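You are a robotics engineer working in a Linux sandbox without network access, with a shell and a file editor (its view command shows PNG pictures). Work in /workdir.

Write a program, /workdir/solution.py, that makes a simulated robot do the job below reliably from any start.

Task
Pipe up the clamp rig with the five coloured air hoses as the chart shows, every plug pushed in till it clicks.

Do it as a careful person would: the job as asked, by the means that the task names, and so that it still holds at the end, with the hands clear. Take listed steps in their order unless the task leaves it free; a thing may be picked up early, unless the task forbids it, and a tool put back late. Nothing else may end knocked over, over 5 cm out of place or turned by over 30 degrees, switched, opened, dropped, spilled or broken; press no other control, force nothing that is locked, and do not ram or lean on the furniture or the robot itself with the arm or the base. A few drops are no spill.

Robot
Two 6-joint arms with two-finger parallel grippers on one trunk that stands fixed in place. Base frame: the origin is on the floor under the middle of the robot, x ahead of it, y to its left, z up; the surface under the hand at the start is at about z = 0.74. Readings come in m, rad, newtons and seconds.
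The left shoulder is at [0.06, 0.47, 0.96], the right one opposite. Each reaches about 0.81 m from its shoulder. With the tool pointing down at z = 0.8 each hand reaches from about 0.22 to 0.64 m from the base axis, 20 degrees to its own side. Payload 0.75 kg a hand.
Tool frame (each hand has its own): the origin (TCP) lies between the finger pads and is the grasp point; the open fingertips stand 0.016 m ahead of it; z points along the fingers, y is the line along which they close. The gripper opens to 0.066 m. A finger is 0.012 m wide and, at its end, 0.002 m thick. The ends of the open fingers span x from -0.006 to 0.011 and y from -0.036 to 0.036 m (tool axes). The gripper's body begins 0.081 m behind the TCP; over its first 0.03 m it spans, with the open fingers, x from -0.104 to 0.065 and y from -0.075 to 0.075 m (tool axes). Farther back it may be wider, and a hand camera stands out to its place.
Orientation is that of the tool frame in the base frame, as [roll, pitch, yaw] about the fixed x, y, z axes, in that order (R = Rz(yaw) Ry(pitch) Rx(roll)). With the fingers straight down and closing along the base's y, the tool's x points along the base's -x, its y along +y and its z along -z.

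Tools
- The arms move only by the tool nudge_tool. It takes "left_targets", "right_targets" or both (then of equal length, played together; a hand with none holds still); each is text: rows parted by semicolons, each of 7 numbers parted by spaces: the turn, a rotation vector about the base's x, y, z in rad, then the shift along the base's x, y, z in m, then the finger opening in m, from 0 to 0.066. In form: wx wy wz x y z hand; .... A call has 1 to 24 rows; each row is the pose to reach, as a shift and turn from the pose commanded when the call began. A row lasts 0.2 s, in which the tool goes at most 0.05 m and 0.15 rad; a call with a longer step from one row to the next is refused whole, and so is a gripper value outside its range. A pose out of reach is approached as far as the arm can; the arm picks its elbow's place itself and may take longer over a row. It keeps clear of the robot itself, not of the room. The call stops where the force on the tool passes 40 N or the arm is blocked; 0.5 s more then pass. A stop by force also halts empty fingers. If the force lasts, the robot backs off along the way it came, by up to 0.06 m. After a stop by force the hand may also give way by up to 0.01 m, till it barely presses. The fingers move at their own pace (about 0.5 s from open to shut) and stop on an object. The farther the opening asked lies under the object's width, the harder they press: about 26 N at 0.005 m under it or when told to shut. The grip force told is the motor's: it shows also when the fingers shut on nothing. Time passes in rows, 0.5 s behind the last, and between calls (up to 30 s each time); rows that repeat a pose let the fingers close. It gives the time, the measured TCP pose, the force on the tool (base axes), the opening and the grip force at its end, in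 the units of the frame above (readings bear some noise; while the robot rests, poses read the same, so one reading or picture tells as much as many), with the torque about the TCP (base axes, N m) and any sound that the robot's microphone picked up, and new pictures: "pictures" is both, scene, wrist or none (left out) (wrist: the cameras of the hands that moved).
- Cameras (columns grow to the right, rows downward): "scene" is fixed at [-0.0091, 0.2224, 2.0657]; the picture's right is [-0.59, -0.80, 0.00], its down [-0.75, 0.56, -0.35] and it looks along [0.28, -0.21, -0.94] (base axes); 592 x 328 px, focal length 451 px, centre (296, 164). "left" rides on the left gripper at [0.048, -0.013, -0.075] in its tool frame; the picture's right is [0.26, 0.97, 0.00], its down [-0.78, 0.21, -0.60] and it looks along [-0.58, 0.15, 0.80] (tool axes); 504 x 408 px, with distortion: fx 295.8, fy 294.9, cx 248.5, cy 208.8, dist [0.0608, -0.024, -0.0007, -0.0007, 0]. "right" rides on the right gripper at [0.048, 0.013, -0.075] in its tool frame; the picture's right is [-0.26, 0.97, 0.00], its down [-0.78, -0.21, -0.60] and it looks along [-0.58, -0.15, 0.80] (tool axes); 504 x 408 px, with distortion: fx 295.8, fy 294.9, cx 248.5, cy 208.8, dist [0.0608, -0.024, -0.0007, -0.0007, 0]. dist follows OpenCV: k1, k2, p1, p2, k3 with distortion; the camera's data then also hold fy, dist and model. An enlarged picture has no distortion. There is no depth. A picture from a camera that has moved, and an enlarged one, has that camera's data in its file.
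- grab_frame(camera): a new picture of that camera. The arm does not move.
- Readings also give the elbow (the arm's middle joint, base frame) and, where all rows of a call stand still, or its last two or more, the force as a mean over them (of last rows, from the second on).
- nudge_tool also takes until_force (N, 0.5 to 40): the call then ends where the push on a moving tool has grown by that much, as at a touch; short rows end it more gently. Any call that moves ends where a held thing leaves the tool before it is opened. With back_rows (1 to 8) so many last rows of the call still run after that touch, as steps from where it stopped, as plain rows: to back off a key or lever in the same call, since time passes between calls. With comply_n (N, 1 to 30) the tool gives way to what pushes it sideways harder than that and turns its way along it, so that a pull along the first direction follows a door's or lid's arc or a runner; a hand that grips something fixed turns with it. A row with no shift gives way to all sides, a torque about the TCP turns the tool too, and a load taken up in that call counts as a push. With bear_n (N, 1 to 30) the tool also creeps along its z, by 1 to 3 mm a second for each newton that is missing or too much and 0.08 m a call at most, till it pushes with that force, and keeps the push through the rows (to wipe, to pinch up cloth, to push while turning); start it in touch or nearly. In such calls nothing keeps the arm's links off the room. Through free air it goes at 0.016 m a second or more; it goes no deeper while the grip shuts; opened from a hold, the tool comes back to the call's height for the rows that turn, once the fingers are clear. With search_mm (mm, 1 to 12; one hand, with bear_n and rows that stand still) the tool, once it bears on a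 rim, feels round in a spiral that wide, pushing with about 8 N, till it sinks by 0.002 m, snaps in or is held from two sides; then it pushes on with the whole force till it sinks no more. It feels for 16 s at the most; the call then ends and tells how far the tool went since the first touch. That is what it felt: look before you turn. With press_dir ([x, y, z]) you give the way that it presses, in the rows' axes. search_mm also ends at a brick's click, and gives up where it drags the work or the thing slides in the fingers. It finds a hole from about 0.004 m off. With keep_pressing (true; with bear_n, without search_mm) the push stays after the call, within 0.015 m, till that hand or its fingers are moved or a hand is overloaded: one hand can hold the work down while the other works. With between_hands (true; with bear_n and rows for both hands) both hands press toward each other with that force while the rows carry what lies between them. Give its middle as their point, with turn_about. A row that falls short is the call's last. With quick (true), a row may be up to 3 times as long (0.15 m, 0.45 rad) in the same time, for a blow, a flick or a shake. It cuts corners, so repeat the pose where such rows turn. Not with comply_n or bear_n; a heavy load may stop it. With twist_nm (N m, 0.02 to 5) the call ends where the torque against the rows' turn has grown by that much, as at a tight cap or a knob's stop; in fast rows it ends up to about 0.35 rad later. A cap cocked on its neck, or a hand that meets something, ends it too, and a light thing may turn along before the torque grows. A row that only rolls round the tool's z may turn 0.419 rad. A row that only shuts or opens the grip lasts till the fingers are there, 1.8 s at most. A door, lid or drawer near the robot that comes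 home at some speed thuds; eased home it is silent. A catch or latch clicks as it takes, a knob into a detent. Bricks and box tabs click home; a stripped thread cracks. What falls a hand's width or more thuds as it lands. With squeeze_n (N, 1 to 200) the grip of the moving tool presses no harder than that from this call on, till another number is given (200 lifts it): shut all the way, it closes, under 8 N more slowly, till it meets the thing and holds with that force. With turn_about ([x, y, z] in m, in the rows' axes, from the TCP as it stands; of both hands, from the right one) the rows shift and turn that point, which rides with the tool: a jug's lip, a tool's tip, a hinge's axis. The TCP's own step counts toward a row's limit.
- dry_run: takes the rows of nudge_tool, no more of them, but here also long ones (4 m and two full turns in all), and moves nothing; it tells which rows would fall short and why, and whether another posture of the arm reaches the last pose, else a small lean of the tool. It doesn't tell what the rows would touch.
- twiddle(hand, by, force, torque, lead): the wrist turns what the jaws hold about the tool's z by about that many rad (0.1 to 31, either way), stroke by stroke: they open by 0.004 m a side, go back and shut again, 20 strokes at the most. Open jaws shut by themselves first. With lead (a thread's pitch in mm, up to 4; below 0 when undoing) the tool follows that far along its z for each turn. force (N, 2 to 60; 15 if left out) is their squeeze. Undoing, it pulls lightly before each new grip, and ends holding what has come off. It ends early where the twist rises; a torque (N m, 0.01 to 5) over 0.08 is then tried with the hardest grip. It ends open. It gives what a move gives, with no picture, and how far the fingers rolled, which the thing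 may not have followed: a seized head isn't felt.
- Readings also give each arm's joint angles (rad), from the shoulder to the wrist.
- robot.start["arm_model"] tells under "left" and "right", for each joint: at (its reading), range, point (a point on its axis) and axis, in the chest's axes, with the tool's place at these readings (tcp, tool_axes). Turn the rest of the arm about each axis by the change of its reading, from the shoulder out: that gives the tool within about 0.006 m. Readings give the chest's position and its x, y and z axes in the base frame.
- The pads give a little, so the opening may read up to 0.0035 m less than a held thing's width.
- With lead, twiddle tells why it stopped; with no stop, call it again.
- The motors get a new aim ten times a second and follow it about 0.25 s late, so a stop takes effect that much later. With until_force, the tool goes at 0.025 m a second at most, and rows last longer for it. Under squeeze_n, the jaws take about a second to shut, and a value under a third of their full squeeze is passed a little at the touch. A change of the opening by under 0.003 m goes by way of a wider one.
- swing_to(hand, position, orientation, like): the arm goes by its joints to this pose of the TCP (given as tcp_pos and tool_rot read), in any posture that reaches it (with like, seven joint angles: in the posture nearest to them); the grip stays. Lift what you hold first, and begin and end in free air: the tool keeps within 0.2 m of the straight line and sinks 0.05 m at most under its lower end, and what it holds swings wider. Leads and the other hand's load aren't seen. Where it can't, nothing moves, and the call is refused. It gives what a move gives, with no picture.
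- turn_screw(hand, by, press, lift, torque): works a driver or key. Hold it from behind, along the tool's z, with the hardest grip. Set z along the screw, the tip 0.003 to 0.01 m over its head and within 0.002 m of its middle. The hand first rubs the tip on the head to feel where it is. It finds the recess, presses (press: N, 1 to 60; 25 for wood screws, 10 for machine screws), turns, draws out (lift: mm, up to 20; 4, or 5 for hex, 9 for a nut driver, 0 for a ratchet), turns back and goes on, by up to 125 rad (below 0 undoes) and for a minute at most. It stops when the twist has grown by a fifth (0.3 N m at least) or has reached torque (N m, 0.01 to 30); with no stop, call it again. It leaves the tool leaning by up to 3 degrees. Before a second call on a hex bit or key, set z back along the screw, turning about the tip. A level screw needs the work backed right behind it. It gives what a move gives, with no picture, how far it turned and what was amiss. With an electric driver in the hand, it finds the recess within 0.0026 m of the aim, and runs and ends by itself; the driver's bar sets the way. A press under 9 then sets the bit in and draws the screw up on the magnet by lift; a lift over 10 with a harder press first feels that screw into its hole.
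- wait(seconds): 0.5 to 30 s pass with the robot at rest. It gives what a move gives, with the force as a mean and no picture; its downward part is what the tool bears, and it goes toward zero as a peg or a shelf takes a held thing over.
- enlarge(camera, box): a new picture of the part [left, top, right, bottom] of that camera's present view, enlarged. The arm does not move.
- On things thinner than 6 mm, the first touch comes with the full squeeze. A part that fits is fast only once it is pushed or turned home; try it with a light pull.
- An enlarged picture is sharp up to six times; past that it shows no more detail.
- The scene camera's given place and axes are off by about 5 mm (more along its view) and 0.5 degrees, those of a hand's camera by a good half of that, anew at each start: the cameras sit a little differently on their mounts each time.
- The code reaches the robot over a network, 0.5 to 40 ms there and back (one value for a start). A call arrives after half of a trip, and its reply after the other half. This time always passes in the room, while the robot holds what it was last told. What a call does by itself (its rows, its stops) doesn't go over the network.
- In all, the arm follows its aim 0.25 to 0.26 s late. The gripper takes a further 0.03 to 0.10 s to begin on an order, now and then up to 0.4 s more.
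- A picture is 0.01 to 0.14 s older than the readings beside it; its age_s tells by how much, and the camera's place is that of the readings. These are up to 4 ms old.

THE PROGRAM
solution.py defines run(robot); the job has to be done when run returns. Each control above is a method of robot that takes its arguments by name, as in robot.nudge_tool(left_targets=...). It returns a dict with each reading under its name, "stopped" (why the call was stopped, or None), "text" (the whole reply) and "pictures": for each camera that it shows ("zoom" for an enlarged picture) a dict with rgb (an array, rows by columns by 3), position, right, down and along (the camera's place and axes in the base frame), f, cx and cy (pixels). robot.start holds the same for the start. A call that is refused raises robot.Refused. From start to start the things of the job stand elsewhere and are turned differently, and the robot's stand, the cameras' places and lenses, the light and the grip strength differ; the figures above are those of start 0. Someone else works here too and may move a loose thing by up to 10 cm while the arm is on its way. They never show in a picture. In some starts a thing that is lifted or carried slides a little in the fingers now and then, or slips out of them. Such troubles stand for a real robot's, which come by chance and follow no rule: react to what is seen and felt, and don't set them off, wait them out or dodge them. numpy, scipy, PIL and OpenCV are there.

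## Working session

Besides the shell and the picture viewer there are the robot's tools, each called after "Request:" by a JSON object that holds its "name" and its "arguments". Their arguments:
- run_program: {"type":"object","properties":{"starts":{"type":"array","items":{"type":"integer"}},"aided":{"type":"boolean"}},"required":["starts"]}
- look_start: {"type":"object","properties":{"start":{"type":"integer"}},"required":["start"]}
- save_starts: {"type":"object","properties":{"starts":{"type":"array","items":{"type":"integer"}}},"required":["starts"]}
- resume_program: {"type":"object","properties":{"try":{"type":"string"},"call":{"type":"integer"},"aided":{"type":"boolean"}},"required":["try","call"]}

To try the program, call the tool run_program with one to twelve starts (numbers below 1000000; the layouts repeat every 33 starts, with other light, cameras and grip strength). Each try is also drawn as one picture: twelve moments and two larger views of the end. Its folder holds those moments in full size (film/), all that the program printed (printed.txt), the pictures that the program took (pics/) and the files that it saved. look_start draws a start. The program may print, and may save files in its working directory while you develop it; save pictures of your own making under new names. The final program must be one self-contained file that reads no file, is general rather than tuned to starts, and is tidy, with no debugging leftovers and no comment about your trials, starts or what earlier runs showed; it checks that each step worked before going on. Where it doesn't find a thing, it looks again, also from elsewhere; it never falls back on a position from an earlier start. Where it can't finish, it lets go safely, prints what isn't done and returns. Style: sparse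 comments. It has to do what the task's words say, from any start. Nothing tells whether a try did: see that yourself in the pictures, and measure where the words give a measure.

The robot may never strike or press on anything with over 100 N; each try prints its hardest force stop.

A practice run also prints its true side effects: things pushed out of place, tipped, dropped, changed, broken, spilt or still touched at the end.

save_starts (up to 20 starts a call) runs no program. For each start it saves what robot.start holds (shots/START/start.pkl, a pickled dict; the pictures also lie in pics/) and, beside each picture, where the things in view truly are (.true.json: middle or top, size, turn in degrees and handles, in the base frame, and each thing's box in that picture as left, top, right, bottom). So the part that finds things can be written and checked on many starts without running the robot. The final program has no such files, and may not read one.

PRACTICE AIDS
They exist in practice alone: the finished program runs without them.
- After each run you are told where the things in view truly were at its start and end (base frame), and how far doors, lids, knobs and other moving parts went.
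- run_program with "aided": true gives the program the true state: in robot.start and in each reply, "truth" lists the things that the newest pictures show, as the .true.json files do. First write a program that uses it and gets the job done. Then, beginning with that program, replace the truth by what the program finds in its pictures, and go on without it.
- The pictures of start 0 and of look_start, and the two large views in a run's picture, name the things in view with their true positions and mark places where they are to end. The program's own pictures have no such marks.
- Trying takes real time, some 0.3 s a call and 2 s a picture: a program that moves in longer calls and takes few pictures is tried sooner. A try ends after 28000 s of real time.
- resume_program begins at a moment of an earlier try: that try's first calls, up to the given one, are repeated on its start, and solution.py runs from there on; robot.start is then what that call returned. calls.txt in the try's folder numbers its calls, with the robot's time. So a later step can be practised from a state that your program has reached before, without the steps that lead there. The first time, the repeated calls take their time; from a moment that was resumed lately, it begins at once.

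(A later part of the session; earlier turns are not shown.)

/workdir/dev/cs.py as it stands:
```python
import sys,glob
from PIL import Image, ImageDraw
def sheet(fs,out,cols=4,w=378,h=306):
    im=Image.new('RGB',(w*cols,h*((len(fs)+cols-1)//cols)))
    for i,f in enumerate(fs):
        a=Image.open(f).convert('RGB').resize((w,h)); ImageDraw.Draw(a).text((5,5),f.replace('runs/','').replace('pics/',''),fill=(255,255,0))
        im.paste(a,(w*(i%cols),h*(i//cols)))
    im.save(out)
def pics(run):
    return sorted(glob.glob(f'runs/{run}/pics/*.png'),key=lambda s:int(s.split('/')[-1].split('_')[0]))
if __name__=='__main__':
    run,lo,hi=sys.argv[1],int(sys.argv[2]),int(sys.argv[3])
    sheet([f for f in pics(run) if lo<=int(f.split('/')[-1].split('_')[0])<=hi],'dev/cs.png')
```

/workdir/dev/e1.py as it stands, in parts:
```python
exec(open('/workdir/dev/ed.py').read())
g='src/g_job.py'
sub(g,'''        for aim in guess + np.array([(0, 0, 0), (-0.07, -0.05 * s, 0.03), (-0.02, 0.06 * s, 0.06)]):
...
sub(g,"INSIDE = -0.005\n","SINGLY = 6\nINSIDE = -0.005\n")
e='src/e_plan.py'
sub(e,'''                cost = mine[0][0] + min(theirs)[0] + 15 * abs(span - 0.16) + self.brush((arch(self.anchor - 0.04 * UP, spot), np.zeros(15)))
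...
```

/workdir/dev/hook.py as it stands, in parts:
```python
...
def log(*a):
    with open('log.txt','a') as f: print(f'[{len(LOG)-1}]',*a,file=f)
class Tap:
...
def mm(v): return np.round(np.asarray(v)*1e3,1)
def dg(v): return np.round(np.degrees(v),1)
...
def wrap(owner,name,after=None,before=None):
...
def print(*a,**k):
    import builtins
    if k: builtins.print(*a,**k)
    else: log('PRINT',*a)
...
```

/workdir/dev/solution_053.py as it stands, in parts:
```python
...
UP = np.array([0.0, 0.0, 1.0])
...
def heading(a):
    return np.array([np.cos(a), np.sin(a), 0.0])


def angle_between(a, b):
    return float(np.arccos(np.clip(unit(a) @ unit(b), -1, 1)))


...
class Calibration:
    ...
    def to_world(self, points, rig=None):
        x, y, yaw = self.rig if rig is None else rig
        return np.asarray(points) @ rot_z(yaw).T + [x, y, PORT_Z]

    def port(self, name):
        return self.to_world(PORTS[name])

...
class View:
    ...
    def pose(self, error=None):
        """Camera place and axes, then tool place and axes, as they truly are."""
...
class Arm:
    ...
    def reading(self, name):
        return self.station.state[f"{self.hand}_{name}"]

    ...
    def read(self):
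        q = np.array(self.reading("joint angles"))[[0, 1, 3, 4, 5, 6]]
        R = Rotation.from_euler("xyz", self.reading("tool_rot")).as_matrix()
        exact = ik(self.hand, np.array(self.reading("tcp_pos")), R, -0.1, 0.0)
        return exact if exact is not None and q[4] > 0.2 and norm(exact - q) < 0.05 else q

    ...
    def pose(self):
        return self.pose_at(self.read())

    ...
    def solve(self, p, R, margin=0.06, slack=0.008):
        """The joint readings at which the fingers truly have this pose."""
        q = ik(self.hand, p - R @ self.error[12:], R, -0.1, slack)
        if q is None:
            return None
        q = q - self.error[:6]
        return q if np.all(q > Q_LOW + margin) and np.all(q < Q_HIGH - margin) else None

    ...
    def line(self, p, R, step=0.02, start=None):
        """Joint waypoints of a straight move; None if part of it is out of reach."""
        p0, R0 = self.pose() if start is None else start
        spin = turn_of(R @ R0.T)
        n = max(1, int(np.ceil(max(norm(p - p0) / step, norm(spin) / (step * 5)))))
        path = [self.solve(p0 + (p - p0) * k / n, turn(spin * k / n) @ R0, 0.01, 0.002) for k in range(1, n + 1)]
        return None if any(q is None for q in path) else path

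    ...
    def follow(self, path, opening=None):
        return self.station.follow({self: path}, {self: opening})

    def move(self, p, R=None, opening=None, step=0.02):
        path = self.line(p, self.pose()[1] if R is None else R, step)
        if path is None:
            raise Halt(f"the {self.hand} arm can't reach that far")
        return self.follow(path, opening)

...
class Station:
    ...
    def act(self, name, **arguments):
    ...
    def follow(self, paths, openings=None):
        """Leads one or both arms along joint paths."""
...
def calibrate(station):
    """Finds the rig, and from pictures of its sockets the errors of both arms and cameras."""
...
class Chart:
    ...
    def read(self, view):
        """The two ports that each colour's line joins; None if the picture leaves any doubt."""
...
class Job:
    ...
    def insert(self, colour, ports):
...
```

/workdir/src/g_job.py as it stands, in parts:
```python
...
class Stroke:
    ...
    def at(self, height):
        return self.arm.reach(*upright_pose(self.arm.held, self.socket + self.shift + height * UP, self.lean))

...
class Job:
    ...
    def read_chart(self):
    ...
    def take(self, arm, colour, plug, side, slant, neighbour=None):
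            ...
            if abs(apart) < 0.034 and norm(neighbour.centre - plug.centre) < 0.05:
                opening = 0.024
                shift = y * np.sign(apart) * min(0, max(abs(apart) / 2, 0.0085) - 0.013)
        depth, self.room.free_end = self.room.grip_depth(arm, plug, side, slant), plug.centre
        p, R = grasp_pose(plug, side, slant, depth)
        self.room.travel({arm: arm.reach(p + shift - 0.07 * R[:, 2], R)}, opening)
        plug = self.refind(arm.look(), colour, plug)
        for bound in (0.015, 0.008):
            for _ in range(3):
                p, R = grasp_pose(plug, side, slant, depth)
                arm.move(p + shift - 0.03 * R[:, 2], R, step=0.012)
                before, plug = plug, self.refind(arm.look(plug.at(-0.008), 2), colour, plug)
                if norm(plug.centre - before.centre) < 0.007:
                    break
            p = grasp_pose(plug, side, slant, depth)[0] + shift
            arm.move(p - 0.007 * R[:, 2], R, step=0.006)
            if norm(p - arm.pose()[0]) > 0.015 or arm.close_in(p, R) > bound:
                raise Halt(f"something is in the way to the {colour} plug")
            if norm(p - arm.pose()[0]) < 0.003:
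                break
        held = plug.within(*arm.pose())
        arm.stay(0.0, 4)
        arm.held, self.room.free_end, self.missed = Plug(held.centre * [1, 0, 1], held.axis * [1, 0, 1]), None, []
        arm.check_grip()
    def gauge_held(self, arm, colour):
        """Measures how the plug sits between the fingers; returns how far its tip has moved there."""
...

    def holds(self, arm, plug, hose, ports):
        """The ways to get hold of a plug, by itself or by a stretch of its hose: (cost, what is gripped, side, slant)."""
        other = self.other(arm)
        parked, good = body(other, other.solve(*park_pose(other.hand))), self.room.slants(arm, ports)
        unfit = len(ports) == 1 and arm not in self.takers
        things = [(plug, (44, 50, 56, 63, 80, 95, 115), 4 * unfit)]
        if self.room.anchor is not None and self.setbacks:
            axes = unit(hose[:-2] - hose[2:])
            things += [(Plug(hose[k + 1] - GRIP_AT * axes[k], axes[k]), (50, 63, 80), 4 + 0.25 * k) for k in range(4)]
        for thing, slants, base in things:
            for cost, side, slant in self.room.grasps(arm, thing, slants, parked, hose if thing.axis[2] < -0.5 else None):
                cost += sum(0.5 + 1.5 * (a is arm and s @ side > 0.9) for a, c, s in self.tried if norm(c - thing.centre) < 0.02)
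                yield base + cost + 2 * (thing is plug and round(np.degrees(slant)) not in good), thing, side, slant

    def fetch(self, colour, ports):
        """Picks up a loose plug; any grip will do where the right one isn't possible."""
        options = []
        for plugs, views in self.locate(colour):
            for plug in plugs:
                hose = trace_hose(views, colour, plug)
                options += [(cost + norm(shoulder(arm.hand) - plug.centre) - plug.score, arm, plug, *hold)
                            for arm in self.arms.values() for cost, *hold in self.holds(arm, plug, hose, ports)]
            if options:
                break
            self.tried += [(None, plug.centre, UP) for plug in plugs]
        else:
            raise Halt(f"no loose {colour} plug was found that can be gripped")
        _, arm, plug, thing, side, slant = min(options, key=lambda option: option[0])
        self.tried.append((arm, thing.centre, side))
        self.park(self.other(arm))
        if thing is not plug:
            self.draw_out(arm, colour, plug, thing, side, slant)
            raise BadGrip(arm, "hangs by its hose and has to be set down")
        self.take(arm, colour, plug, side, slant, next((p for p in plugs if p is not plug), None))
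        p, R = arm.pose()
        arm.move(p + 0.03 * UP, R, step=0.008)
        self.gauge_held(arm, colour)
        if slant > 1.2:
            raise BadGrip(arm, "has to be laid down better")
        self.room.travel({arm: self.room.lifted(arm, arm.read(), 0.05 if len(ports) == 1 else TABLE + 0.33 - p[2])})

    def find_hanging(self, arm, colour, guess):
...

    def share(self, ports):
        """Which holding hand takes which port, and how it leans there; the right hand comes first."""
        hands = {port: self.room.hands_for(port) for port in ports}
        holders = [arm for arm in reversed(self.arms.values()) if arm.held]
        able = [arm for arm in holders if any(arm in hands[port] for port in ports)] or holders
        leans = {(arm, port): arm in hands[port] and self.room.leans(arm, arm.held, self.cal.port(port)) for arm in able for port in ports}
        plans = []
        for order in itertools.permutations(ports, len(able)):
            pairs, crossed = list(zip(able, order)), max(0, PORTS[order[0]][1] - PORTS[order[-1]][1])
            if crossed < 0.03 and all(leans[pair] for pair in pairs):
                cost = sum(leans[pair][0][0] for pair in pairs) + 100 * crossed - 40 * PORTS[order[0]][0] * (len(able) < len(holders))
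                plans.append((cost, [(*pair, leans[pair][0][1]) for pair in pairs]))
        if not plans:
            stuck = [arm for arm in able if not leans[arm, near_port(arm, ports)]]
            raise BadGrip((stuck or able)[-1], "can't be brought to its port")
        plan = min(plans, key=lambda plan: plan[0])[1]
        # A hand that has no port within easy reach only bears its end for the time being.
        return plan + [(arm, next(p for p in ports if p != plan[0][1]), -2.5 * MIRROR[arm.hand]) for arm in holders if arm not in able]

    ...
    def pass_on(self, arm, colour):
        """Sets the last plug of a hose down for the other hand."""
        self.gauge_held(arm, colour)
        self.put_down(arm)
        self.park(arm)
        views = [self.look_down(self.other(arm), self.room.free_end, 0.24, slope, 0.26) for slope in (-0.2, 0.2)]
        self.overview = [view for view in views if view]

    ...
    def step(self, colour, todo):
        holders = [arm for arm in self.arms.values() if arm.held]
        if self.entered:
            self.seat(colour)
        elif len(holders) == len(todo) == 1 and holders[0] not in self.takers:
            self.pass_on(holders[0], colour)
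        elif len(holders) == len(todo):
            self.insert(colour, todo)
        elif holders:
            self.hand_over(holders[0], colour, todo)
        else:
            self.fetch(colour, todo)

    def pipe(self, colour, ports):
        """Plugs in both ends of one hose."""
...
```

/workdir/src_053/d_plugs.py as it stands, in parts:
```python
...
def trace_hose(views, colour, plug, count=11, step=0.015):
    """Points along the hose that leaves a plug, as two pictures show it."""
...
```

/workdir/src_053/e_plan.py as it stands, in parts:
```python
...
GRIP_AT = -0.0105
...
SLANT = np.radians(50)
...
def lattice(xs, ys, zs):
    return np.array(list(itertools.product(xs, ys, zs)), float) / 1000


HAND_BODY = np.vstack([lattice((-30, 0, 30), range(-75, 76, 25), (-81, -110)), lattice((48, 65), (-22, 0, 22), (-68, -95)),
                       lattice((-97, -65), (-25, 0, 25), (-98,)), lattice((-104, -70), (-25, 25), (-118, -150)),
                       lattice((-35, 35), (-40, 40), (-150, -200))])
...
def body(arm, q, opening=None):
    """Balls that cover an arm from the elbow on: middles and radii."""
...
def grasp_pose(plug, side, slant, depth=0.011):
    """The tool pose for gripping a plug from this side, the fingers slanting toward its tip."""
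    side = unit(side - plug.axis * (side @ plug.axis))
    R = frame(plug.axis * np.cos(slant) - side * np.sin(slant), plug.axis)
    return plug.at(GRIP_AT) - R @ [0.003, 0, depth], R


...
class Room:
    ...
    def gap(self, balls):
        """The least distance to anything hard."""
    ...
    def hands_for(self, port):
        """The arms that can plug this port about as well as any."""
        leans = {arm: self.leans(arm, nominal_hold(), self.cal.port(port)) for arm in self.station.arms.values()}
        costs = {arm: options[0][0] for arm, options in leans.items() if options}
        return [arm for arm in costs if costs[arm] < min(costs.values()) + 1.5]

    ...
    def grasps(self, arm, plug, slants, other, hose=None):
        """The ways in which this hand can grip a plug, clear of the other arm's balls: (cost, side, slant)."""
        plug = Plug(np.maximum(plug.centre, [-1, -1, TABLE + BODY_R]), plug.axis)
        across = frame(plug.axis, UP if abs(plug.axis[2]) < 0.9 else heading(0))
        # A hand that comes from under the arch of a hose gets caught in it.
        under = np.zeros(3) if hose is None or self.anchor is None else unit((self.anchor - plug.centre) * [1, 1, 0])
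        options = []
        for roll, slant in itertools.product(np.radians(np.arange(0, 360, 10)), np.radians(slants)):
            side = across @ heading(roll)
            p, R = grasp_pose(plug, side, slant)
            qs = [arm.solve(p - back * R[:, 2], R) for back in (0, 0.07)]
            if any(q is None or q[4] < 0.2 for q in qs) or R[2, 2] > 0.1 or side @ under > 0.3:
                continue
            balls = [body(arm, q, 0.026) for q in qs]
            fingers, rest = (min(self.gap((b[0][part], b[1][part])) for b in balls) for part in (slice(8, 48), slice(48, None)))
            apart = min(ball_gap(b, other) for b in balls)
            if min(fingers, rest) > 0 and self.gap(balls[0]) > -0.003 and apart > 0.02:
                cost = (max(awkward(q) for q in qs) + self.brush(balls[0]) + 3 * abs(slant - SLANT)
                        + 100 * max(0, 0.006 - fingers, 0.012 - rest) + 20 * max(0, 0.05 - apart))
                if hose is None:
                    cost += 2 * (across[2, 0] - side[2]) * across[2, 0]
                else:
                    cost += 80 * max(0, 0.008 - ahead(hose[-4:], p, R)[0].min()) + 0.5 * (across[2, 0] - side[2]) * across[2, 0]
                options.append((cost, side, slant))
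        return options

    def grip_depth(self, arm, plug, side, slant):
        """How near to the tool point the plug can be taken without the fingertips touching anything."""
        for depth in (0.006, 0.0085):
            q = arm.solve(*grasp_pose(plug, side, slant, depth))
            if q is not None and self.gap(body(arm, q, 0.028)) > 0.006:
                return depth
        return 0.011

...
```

View /workdir/dev/cs.png

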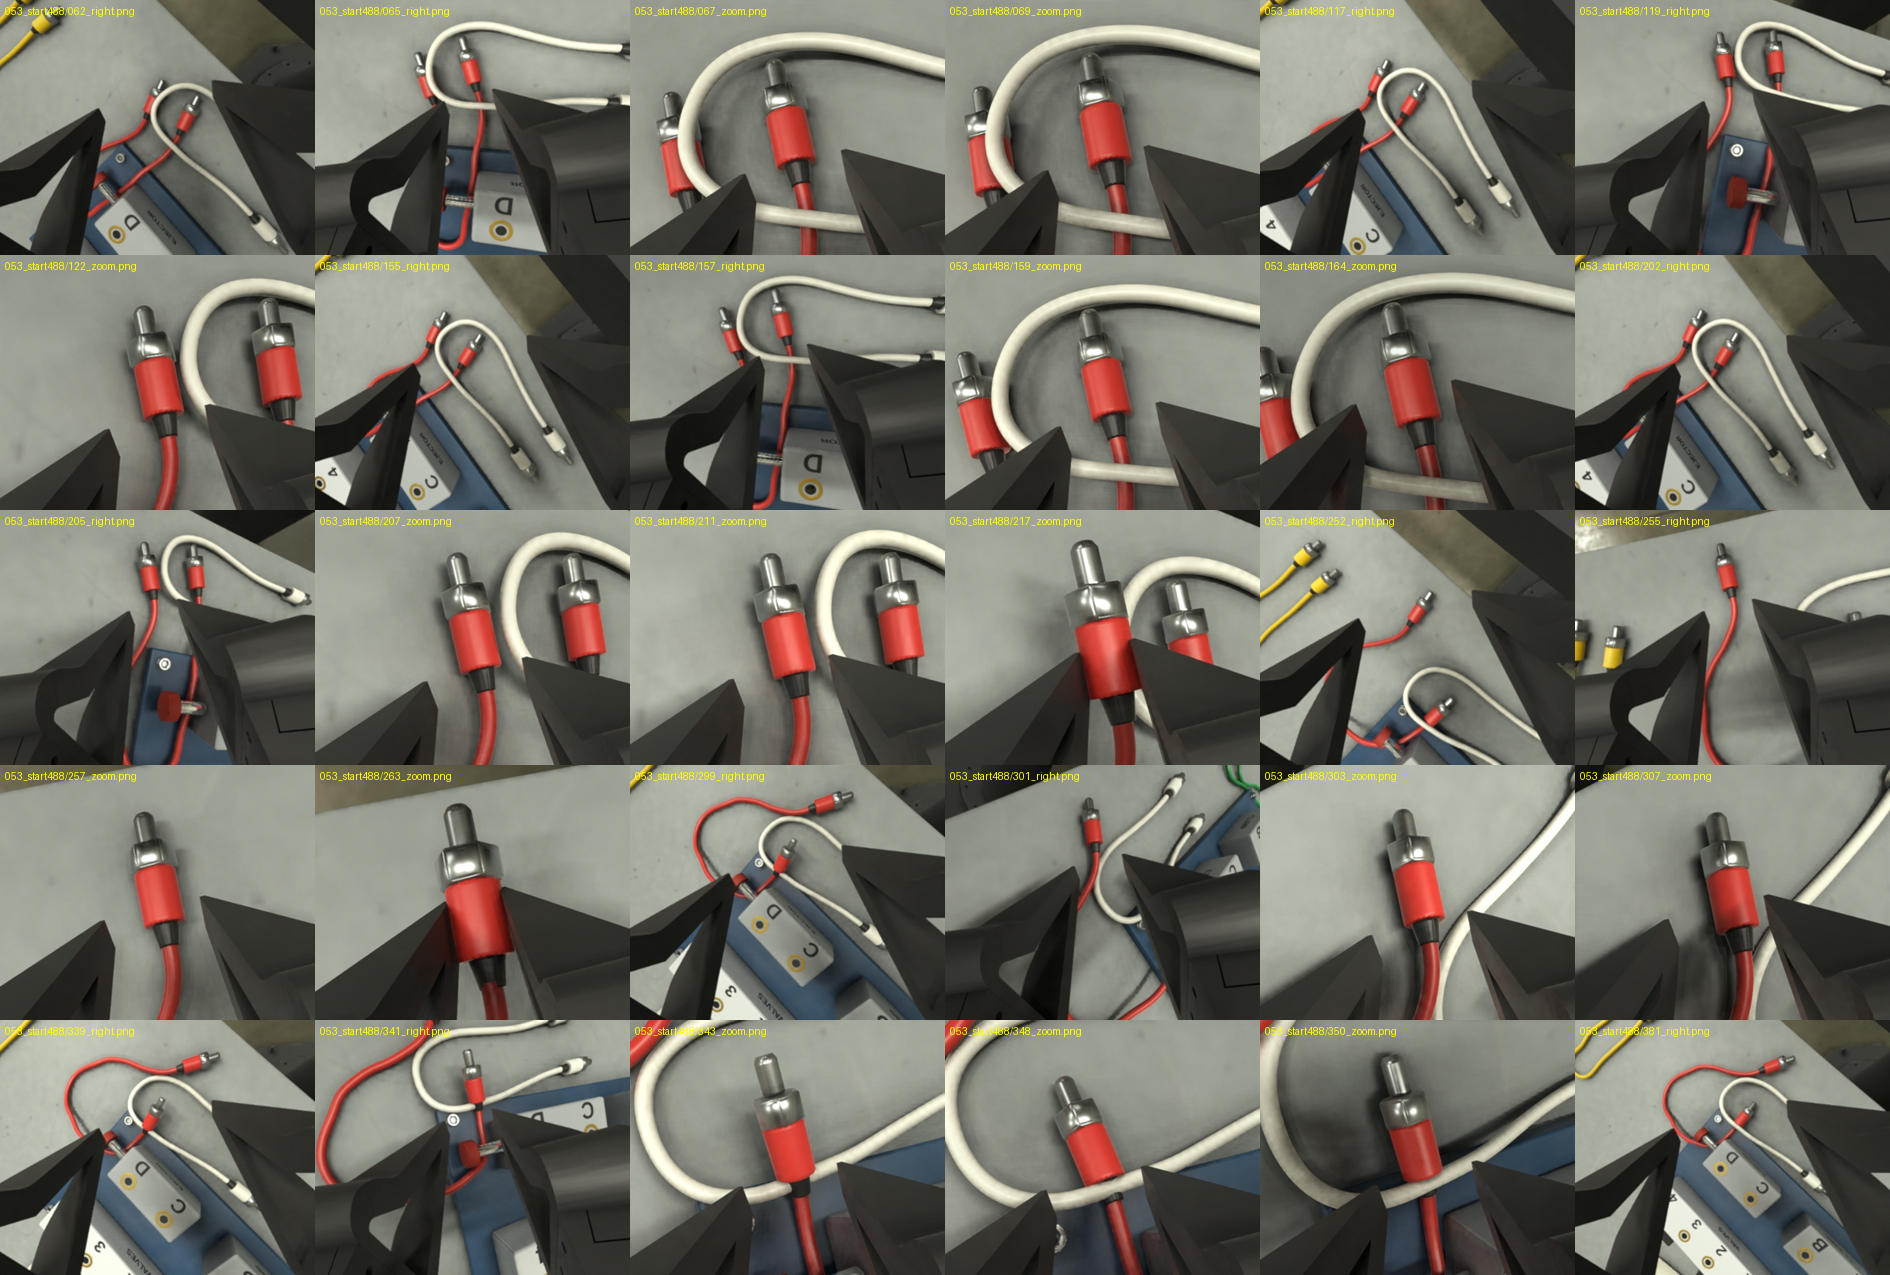

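```bash
cd /workdir && cat > solution.py <<'E'
def run(robot):
    print("\n".join(l for l in robot.start["text"].split("\n") if not l.startswith(("left","chest"))))
    robot.grab_frame(camera="right")
    robot.grab_frame(camera="scene")
E
grep -n "Q_LOW\s*,\|Q_LOW =\|Q_HIGH =" dev/solution_053.py; cat dev/m1.py; echo ----; cat dev/m2.py; echo ----; cat dev/m3.py; echo ---; cat dev/m4.py; echo ---; cat dev/m5.py; sed -n 990,997p dev/solution_053.py
```

```text
71:Q_LOW = np.array([-3.054, -1.815, 0.035, -3.054, -1.832, -3.054])
72:Q_HIGH = np.array([3.054, 1.2217, 3.106, 3.054, 2.199, 3.054])
1072:    ends = np.minimum(q - Q_LOW, Q_HIGH - q).min()
run0=run
class Enough(Exception): pass
def count(j,t):
    NOW['set']=NOW.get('set',0)+1
    if NOW["set"]>19: raise Enough()
wrap(Job,'recover',before=count)
def piped(r,j,col,ports):
    j.station.act('grab_frame',camera='scene')
    log('DONE' if all(p in j.room.seated for p in ports) else 'FAILED',col,NOW['t'],[t['centre'] for t in NOW['truth'] if t['name']==col+' hose plug'])
wrap(Job,'pipe',piped)
def run(robot):
    tap=Tap(robot)
    try: run0(tap)
    except Enough: log('ENOUGH')
    except Exception: log(traceback.format_exc())
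    tap.grab_frame(camera='scene'); log('END',NOW['t'])
----
run0=run
import random
RNG=random.Random()
DROPPED=set()
def drop(j,colour,arm):
    DROPPED.add(colour)
    log('DROP',colour,arm.hand,mm(arm.tip),'anchor',mm(j.room.anchor))
    arm.stay(0.022,4); arm.held=None; j.station.act('wait',seconds=2); j.let_go(arm); j.park(arm); j.room.free_end=arm.pose()[0]*0+j.room.anchor*[1,1,0]+[-0.06,0,TABLE+0.025]
    raise Halt('dropped on purpose')
ins0=Job.insert
def insert(j,colour,ports):
    if len(ports)==1 and colour not in DROPPED:
        arm,port,lean=j.share(ports)[0]
        if RNG.random()<0.5: j.room.travel({arm:arm.reach(*upright_pose(arm.held,j.cal.port(port)+0.05*UP,lean))})
        drop(j,colour,arm)
    return ins0(j,colour,ports)
Job.insert=insert
pass0=Job.pass_on
def pass_on(j,arm,colour):
    if colour not in DROPPED and RNG.random()<0.4: drop(j,colour,arm)
    return pass0(j,arm,colour)
Job.pass_on=pass_on
class Enough(Exception): pass
def count(j,t):
    if j.setbacks>6: raise Enough()
wrap(Job,'recover',before=count)
def run(robot):
    tap=Tap(robot); job=Job(tap)
    try:
        calibrate(job.station); chart=job.read_chart()
        for colour in sorted(chart, key=lambda colour: -min(PORTS[port][1] for port in chart[colour])):
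            try: job.pipe(colour,chart[colour])
            except Enough: job.clear_hands()
            log('DONE' if all(p in job.room.seated for p in chart[colour]) else 'FAILED',colour,NOW['t'],[t['centre'] for t in NOW['truth'] if t['name']==colour+' hose plug'])
    except Exception: log(traceback.format_exc())
    tap.grab_frame(camera='scene'); log('END',NOW['t'])
----
def run(robot):
    tap=Tap(robot)
    try:
        job=Job(tap); calibrate(job.station); chart=job.read_chart()
        for c in ('red',):
            job.pipe(c,chart[c]); log('DONE' if all(p in job.room.seated for p in chart[c]) else 'FAILED',c)
    except Exception: log(traceback.format_exc())
    tap.grab_frame(camera='scene'); log('END',NOW['t'])
---
lu=Job.line_up; seen=set()
def line_up(j,arm,colour,port,socket,lean):
    s=lu(j,arm,colour,port,socket,lean)
    if port not in seen:
        seen.add(port)
        for back,aside in ((0,0),(6,0),(8,9),(8,-9),(14,14),(14,-14),(24,16),(24,-16),(34,16),(34,-16),(0,0)):
            s.shift=rot_z(lean)@[back,aside,0]/1000
            s.run_up(0.008)
            g=gauge0(arm.look(s.socket,3.5),s.socket)
            log('  VP',arm.hand,port,back,aside,arm.sight().project(s.socket).round(),None if g is None else mm((g-s.socket)@rot_z(lean)))
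    return s
Job.line_up=line_up
def run(robot):
    tap=Tap(robot)
    try:
        job=Job(tap); calibrate(job.station); chart=job.read_chart()
        for c in ('red','green'):
            job.pipe(c,chart[c]); log('DONE' if all(p in job.room.seated for p in chart[c]) else 'FAILED',c)
    except Exception: log(traceback.format_exc())
    tap.grab_frame(camera='scene'); log('END',NOW['t'])
---
SINGLY=0
def run(robot):
    tap=Tap(robot)
    try:
        job=Job(tap); calibrate(job.station); chart=job.read_chart()
        for c in ('red',):
            job.pipe(c,chart[c]); log('DONE' if all(p in job.room.seated for p in chart[c]) else 'FAILED',c)
    except Exception: log(traceback.format_exc())
    tap.grab_frame(camera='scene'); log('END',NOW['t'])

# ---------------------------------------------------------------- planning

# The rig's parts in its own frame (mm, from corner to corner).
RIG_PARTS = np.array([[(-37, -118, -40), (18, 119, 0)], [(-139, 46, -40), (-94, 144, 0)], [(-139, -99, -40), (-94, 0, 0)],
                      [(-36, 156, -40), (18, 204, 10)], [(-158, -143, -52), (41, 214, -40)], [(18, -100, -40), (43, 100, -2)],
                      [(-129, -143, -40), (-105, 190, -8)], [(18, 165, -52), (110, 195, 0)]]) / 1000
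PLATFORM = np.array([[(-0.5, -0.6, 0.0), (0.18, 0.6, 0.825)]])
```

Request:
{"name": "resume_program", "arguments": {"try": "053_start488", "call": 57}}

```text
start 488: the program ran to its end; ended at 93 s after 2 calls; force stops 0; side effects: ar white hose is still touched; picture: runs/054_start488/film.png
truly, at the start (base frame, m): red air hose middle [0.392, -0.213, 0.752]; red hose plug middle [0.293, -0.24, 0.748], turned 174.0 degrees; red hose plug middle [0.279, -0.201, 0.747], turned -157.0 degrees; blue air hose middle [0.522, 0.282, 0.744]; blue hose plug middle [0.411, 0.265, 0.747], turned 177.0 degrees; blue hose plug middle [0.413, 0.307, 0.747], turned 179.0 degrees; yellow air hose middle [0.42, -0.453, 0.744]; yellow hose plug middle [0.309, -0.442, 0.747], turned 164.0 degrees; yellow hose plug middle [0.32, -0.402, 0.747], turned 165.0 degrees; green air hose middle [0.365, 0.146, 0.744]; green hose plug middle [0.272, 0.095, 0.748], turned 160.0 degrees; green hose plug middle [0.287, 0.134, 0.747], turned 154.0 degrees; white air hose middle [0.285, -0.162, 0.749]; white hose plug middle [0.267, -0.053, 0.747], turned 81.0 degrees; white hose plug middle [0.309, -0.054, 0.748], turned 86.0 degrees; hose chart middle [0.688, 0.041, 0.873], turned -79.0 degrees
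truly, at the end (base frame, m): red air hose middle [0.391, -0.214, 0.752]; red hose plug middle [0.293, -0.244, 0.747], turned -168.0 degrees; red hose plug middle [0.278, -0.199, 0.749], turned -91.0 degrees; blue air hose middle [0.522, 0.282, 0.744]; blue hose plug middle [0.411, 0.265, 0.747], turned 177.0 degrees; blue hose plug middle [0.413, 0.307, 0.747], turned 179.0 degrees; yellow air hose middle [0.42, -0.453, 0.744]; yellow hose plug middle [0.309, -0.442, 0.747], turned 164.0 degrees; yellow hose plug middle [0.32, -0.402, 0.747], turned 165.0 degrees; green air hose middle [0.365, 0.146, 0.744]; green hose plug middle [0.272, 0.095, 0.748], turned 160.0 degrees; green hose plug middle [0.287, 0.134, 0.747], turned 154.0 degrees; white air hose middle [0.284, -0.161, 0.746]; white hose plug middle [0.267, -0.052, 0.747], turned 159.0 degrees; white hose plug middle [0.309, -0.052, 0.748], turned -90.0 degrees; hose chart middle [0.688, 0.041, 0.873], turned -79.0 degrees
t: 92.7
right_tcp_pos: [0.3093, -0.1844, 0.7609]
right_tool_rot: [3.112, -0.745, -2.824]
right_force: [26.8, 15.7, -2.9]
right_ft_torque: [-0.49, 0.69, 0.08]
right_width: 0.028
right_finger_force: 0.5
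right_joint angles: [0.703, 0.888, 0.0, 1.391, 0.286, 1.56, 0.288]
right_elbow: [0.2677, -0.2945, 1.1048]
right joints allow a turn about the tool's z of: [2.793, -3.316]
```

Request:
{"name": "resume_program", "arguments": {"try": "053_start488", "call": 60}}

```text
start 488: the program ran to its end; ended at 96 s after 2 calls; force stops 1, the hardest at 40 N; side effects: none; picture: runs/055_start488/film.png
truly, at the start (base frame, m): red air hose middle [0.392, -0.213, 0.752]; red hose plug middle [0.293, -0.24, 0.748], turned 174.0 degrees; red hose plug middle [0.279, -0.201, 0.747], turned -157.0 degrees; blue air hose middle [0.522, 0.282, 0.744]; blue hose plug middle [0.411, 0.265, 0.747], turned 177.0 degrees; blue hose plug middle [0.413, 0.307, 0.747], turned 179.0 degrees; yellow air hose middle [0.42, -0.453, 0.744]; yellow hose plug middle [0.309, -0.442, 0.747], turned 164.0 degrees; yellow hose plug middle [0.32, -0.402, 0.747], turned 165.0 degrees; green air hose middle [0.365, 0.146, 0.744]; green hose plug middle [0.272, 0.095, 0.748], turned 160.0 degrees; green hose plug middle [0.287, 0.134, 0.747], turned 154.0 degrees; white air hose middle [0.285, -0.162, 0.749]; white hose plug middle [0.267, -0.053, 0.747], turned 81.0 degrees; white hose plug middle [0.309, -0.054, 0.748], turned 86.0 degrees; hose chart middle [0.688, 0.041, 0.873], turned -79.0 degrees
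truly, at the end (base frame, m): red air hose middle [0.391, -0.214, 0.752]; red hose plug middle [0.293, -0.244, 0.748], turned 132.0 degrees; red hose plug middle [0.277, -0.198, 0.747], turned -161.0 degrees; blue air hose middle [0.522, 0.282, 0.744]; blue hose plug middle [0.411, 0.265, 0.747], turned 177.0 degrees; blue hose plug middle [0.413, 0.307, 0.747], turned 179.0 degrees; yellow air hose middle [0.42, -0.453, 0.744]; yellow hose plug middle [0.309, -0.442, 0.747], turned 164.0 degrees; yellow hose plug middle [0.32, -0.402, 0.747], turned 165.0 degrees; green air hose middle [0.365, 0.146, 0.744]; green hose plug middle [0.272, 0.095, 0.748], turned 160.0 degrees; green hose plug middle [0.287, 0.134, 0.747], turned 154.0 degrees; white air hose middle [0.284, -0.162, 0.748]; white hose plug middle [0.267, -0.052, 0.747], turned 51.0 degrees; white hose plug middle [0.31, -0.053, 0.748], turned 22.0 degrees; hose chart middle [0.688, 0.041, 0.873], turned -79.0 degrees
t: 96.1
right_tcp_pos: [0.3194, -0.1773, 0.7909]
right_tool_rot: [-3.105, -0.848, -2.862]
right_force: [5.4, 4.7, -1.6]
right_ft_torque: [-0.06, 0.17, 0.02]
right_width: 0.025
right_finger_force: 0.1
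right_joint angles: [0.703, 0.939, 0.0, 1.222, 0.286, 1.787, 0.349]
right_elbow: [0.2727, -0.2905, 1.0908]
right joints allow a turn about the tool's z of: [2.618, -3.316]
stops so far: 1, the hardest at 40 N
stopped in row 7 (right hand): the force on the tool passed its limit at 40 N (the readings are from after the stop); the commanded pose is now the measured one
```

```bash
cd /workdir && cp dev/solution_053.py solution.py; python3 - <<'E'
import sys
sys.path.insert(0,'dev')
from cs import pics,sheet
sheet(pics('054_start488')+pics('055_start488'),'dev/cs.png',2,800,560)
E
grep -c "can't be brought" runs/03*/log.txt runs/04*/log.txt runs/03[789]*/printed.txt 2>/dev/null | grep -v ":0"; grep -c "hangs its hose" runs/03*/log.txt runs/04*/log.txt runs/03[789]*/printed.txt runs/04[678]*/printed.txt 2>/dev/null | grep -v ":0"
```

```text
runs/030_start26/log.txt:2
runs/034_start38/log.txt:2
runs/034_start54/log.txt:2
runs/045_start388/log.txt:2
runs/037_start330/printed.txt:3
runs/037_start332/printed.txt:1
runs/038_start341/printed.txt:2
runs/039_start356/printed.txt:1
runs/032_start62/log.txt:2
runs/032_start74/log.txt:2
runs/033_start36/log.txt:2
runs/034_start38/log.txt:4
runs/045_start333/log.txt:2
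runs/037_start333/printed.txt:1
runs/037_start338/printed.txt:1
runs/037_start340/printed.txt:1
runs/039_start359/printed.txt:1
runs/046_start432/printed.txt:1
```

View /workdir/dev/cs.png

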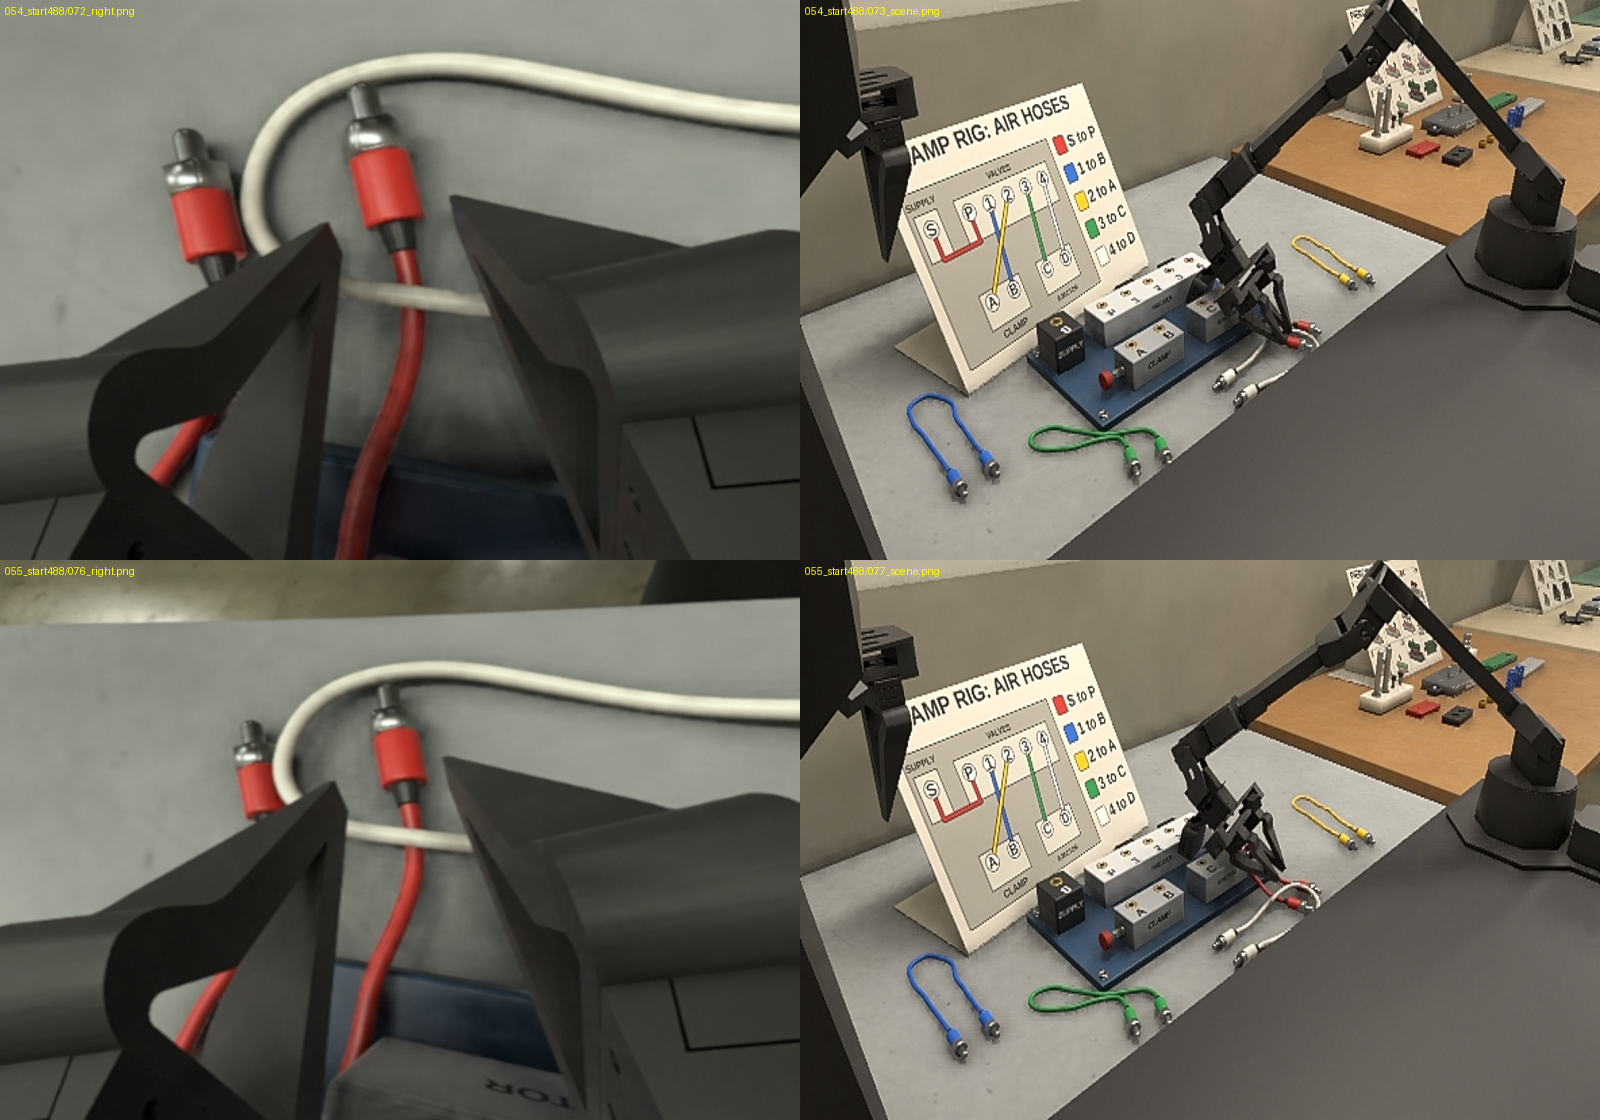

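```bash
cd /workdir && python3 - <<'E'
def sub(path,old,new):
    s=open(path).read(); assert s.count(old)==1,(path,old); open(path,'w').write(s.replace(old,new))
P,J='src/e_plan.py','src/g_job.py'
sub(P,'lattice((-97, -65), (-25, 0, 25), (-98,))','lattice((-97, -81, -65, -48), (-25, 0, 25), (-98,))')
sub(P,'PLATFORM = ','ROD_ENDS = np.array([(-117, -125, -20), (-117, 170, -20)]) / 1000\nPLATFORM = ')
sub(P,'for back in (0, 0.07)]\n            if any(q is None or q[4] < 0.2 for q in qs) or R[2, 2]','for back in (0, 0.02, 0.045, 0.07)]\n            if any(q is None or q[4] < 0.2 for q in qs) or R[2, 2]')
sub(P,'+ 100 * max(0, 0.006 - fingers, 0.012 - rest) + 20','+ 100 * max(0, 0.006 - fingers, 0.012 - rest, 0.04 - 5 * rest) + 20')
sub(P,'''    def grip_depth(self''','''    def clear_grasp(self, arm, plug, side, slant, depth):
        """The grasp pose, with its slant changed a little if the gripper's body needs that."""
        def clearance(pose):
            qs = [arm.solve(pose[0] - back * pose[1][:, 2], pose[1]) for back in (0, 0.03)]
            return min(0.006, *(-1 if q is None else self.gap([part[48:] for part in body(arm, q)]) for q in qs))

        return max((grasp_pose(plug, side, slant + change, depth) for change in (0, 0.05, -0.05, 0.1, -0.1, 0.16)), key=clearance)

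    def way_out(self, hose):
        """The level direction in which a hose that may run under a piston rod comes free; None if it lies clear."""
        for end in ROD_ENDS:
            if cdist(hose[:, :2], self.cal.to_world(end)[None, :2]).min() < 0.04:
                return heading(self.cal.rig[2] + np.sign(end[1]) * np.pi / 2)
        return None

    def grip_depth(self''')
sub(J,'''            for _ in range(3):
                p, R = grasp_pose(plug, side, slant, depth)
''','''            for _ in range(3):
                p, R = self.room.clear_grasp(arm, plug, side, slant, depth)
''')
sub(J,'''            p = grasp_pose(plug, side, slant, depth)[0] + shift
''','''            p = p + plug.at(GRIP_AT) - before.at(GRIP_AT) + shift
''')
sub(J,'''            for plug in plugs:
                hose = trace_hose(views, colour, plug)
                options''','''            hoses = [trace_hose(views, colour, plug) for plug in plugs]
            for plug, hose in zip(plugs, hoses):
                options''')
sub(J,'''        p, R = arm.pose()
        arm.move(p + 0.03 * UP, R, step=0.008)
        self.gauge_held(arm, colour)
''','''        p, R = arm.pose()
        way = self.room.way_out(np.vstack(hoses)) if len(ports) == 2 else None
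        if way is not None:
            self.slide_out(arm, way)
        arm.move(np.r_[arm.pose()[0][:2], p[2] + 0.03], R, step=0.008)
        self.gauge_held(arm, colour)
''')
sub(J,'''    def holds(self''','''    def slide_out(self, arm, way):
        """Draws the held hose along low over the table."""
        p, R = arm.pose()
        arm.move(p + 0.02 * UP, R, step=0.008)
        for length in (0.12, 0.09, 0.06):
            path = arm.line(p + 0.02 * UP + length * way, R, 0.008)
            if path and all(self.room.gap(body(arm, q)) > 0.005 for q in path):
                arm.follow(path)
                break

    def holds(self''')
sub(J,'''        hands = {port: self.room.hands_for(port) for port in ports}
        holders = [arm for arm in reversed(self.arms.values()) if arm.held]
        able = [arm for arm in holders if any(arm in hands[port] for port in ports)] or holders
        leans = {(arm, port): arm in hands[port] and self.room.leans(arm, arm.held, self.cal.port(port)) for arm in able for port in ports}
''','''        holders = [arm for arm in reversed(self.arms.values()) if arm.held]
        leans = {(arm, port): self.leans(arm, port) for arm in holders for port in ports}
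        able = [arm for arm in holders if any(leans[arm, port] for port in ports)] or holders
''')
sub(J,'''    def share(self''','''    def leans(self, arm, port):
        """The ways in which this hand, gripping as it does, can plug this port."""
        return self.room.leans(arm, arm.held, self.cal.port(port)) if arm in self.room.hands_for(port) else []

    def share(self''')
sub(J,'== 1 and holders[0] not in self.takers:','== 1 and not self.leans(holders[0], todo[0]):')
sub(J,'"""Sets the last plug of a hose down for the other hand."""','"""Sets the last plug of a hose down, for the other hand or a better grip."""')
E
grep -n "def trace_hose" -A22 src/d_plugs.py; sed -n 128,136p dev/solution_053.py
cat >> dev/hook.py <<'E'
wrap(Job,'slide_out',lambda r,j,a,w: (j.station.act('grab_frame',camera='scene'),log(' SLID',mm(a.pose()[0]),a.reading('force'))),lambda j,a,w: log(' SLIDE',mm(a.pose()[0]),np.round(w,2)))
wrap(Room,'clear_grasp',lambda r,room,a,p,side,sl,d: abs(angle_between(r[1][:,2],p.axis)-sl)>0.01 and log('  SLANT changed',dg(sl),dg(angle_between(r[1][:,2],p.axis))))
E
cat > dev/m3.py <<'E'
class Enough(Exception): pass
def count(j,t):
    if j.setbacks>3: raise Enough()
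wrap(Job,'recover',before=count)
def run(robot):
    tap=Tap(robot)
    try:
        job=Job(tap); calibrate(job.station); chart=job.read_chart()
        for c in ('red',):
            job.pipe(c,chart[c]); log('DONE' if all(p in job.room.seated for p in chart[c]) else 'FAILED',c)
    except Enough: log('ENOUGH')
    except Exception: log(traceback.format_exc())
    tap.grab_frame(camera='scene'); log('END',NOW['t'])
E
sh dev/mk.sh m3
```

```text
324:def trace_hose(views, colour, plug, count=11, step=0.015):
325-    """Points along the hose that leaves a plug, as two pictures show it."""
326-    bends = np.mgrid[-3:4, -3:4].reshape(2, -1).T * 0.13
327-    paths, ways, scores = plug.at(BOOT)[None, None], -plug.axis[None], np.zeros(1)
328-    for _ in range(count):
329-        across = unit(np.cross(ways, views[0].eye - plug.centre))
330-        ways = unit(ways[:, None] + bends @ np.stack([across, np.cross(ways, across)], 1)).reshape(-1, 3)
331-        paths = np.repeat(paths, len(bends), axis=0)
332-        scores = (scores[:, None] - 1.5 * (bends ** 2).sum(1)).ravel()
333-        points = paths[:, -1] + np.array([0.33, 0.67, 1])[:, None, None] * step * ways
334-        for view in views:
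335-            aside = 2.2 * HOSE_R * unit(np.cross(ways, points - view.eye))
336-            middle, left, right = (sample(tones_of(view), view.project(points + k * aside)) for k in (0, -1, 1))
337-            ridge = np.sqrt(np.maximum(((middle - left) * (middle - right)).sum(-1), 0))
338-            scores += (np.tanh(3 * ridge) * (0.3 + 0.7 * paint(middle, colour))).mean(0)
339-        best = np.argsort(-scores)[:60]
340-        paths, ways, scores = np.concatenate([paths[best], points[-1, best, None]], 1), ways[best], scores[best]
341-    return paths[0]
        self.marks = []

    def to_world(self, points, rig=None):
        x, y, yaw = self.rig if rig is None else rig
        return np.asarray(points) @ rot_z(yaw).T + [x, y, PORT_Z]

    def port(self, name):
        return self.to_world(PORTS[name])

ok
```

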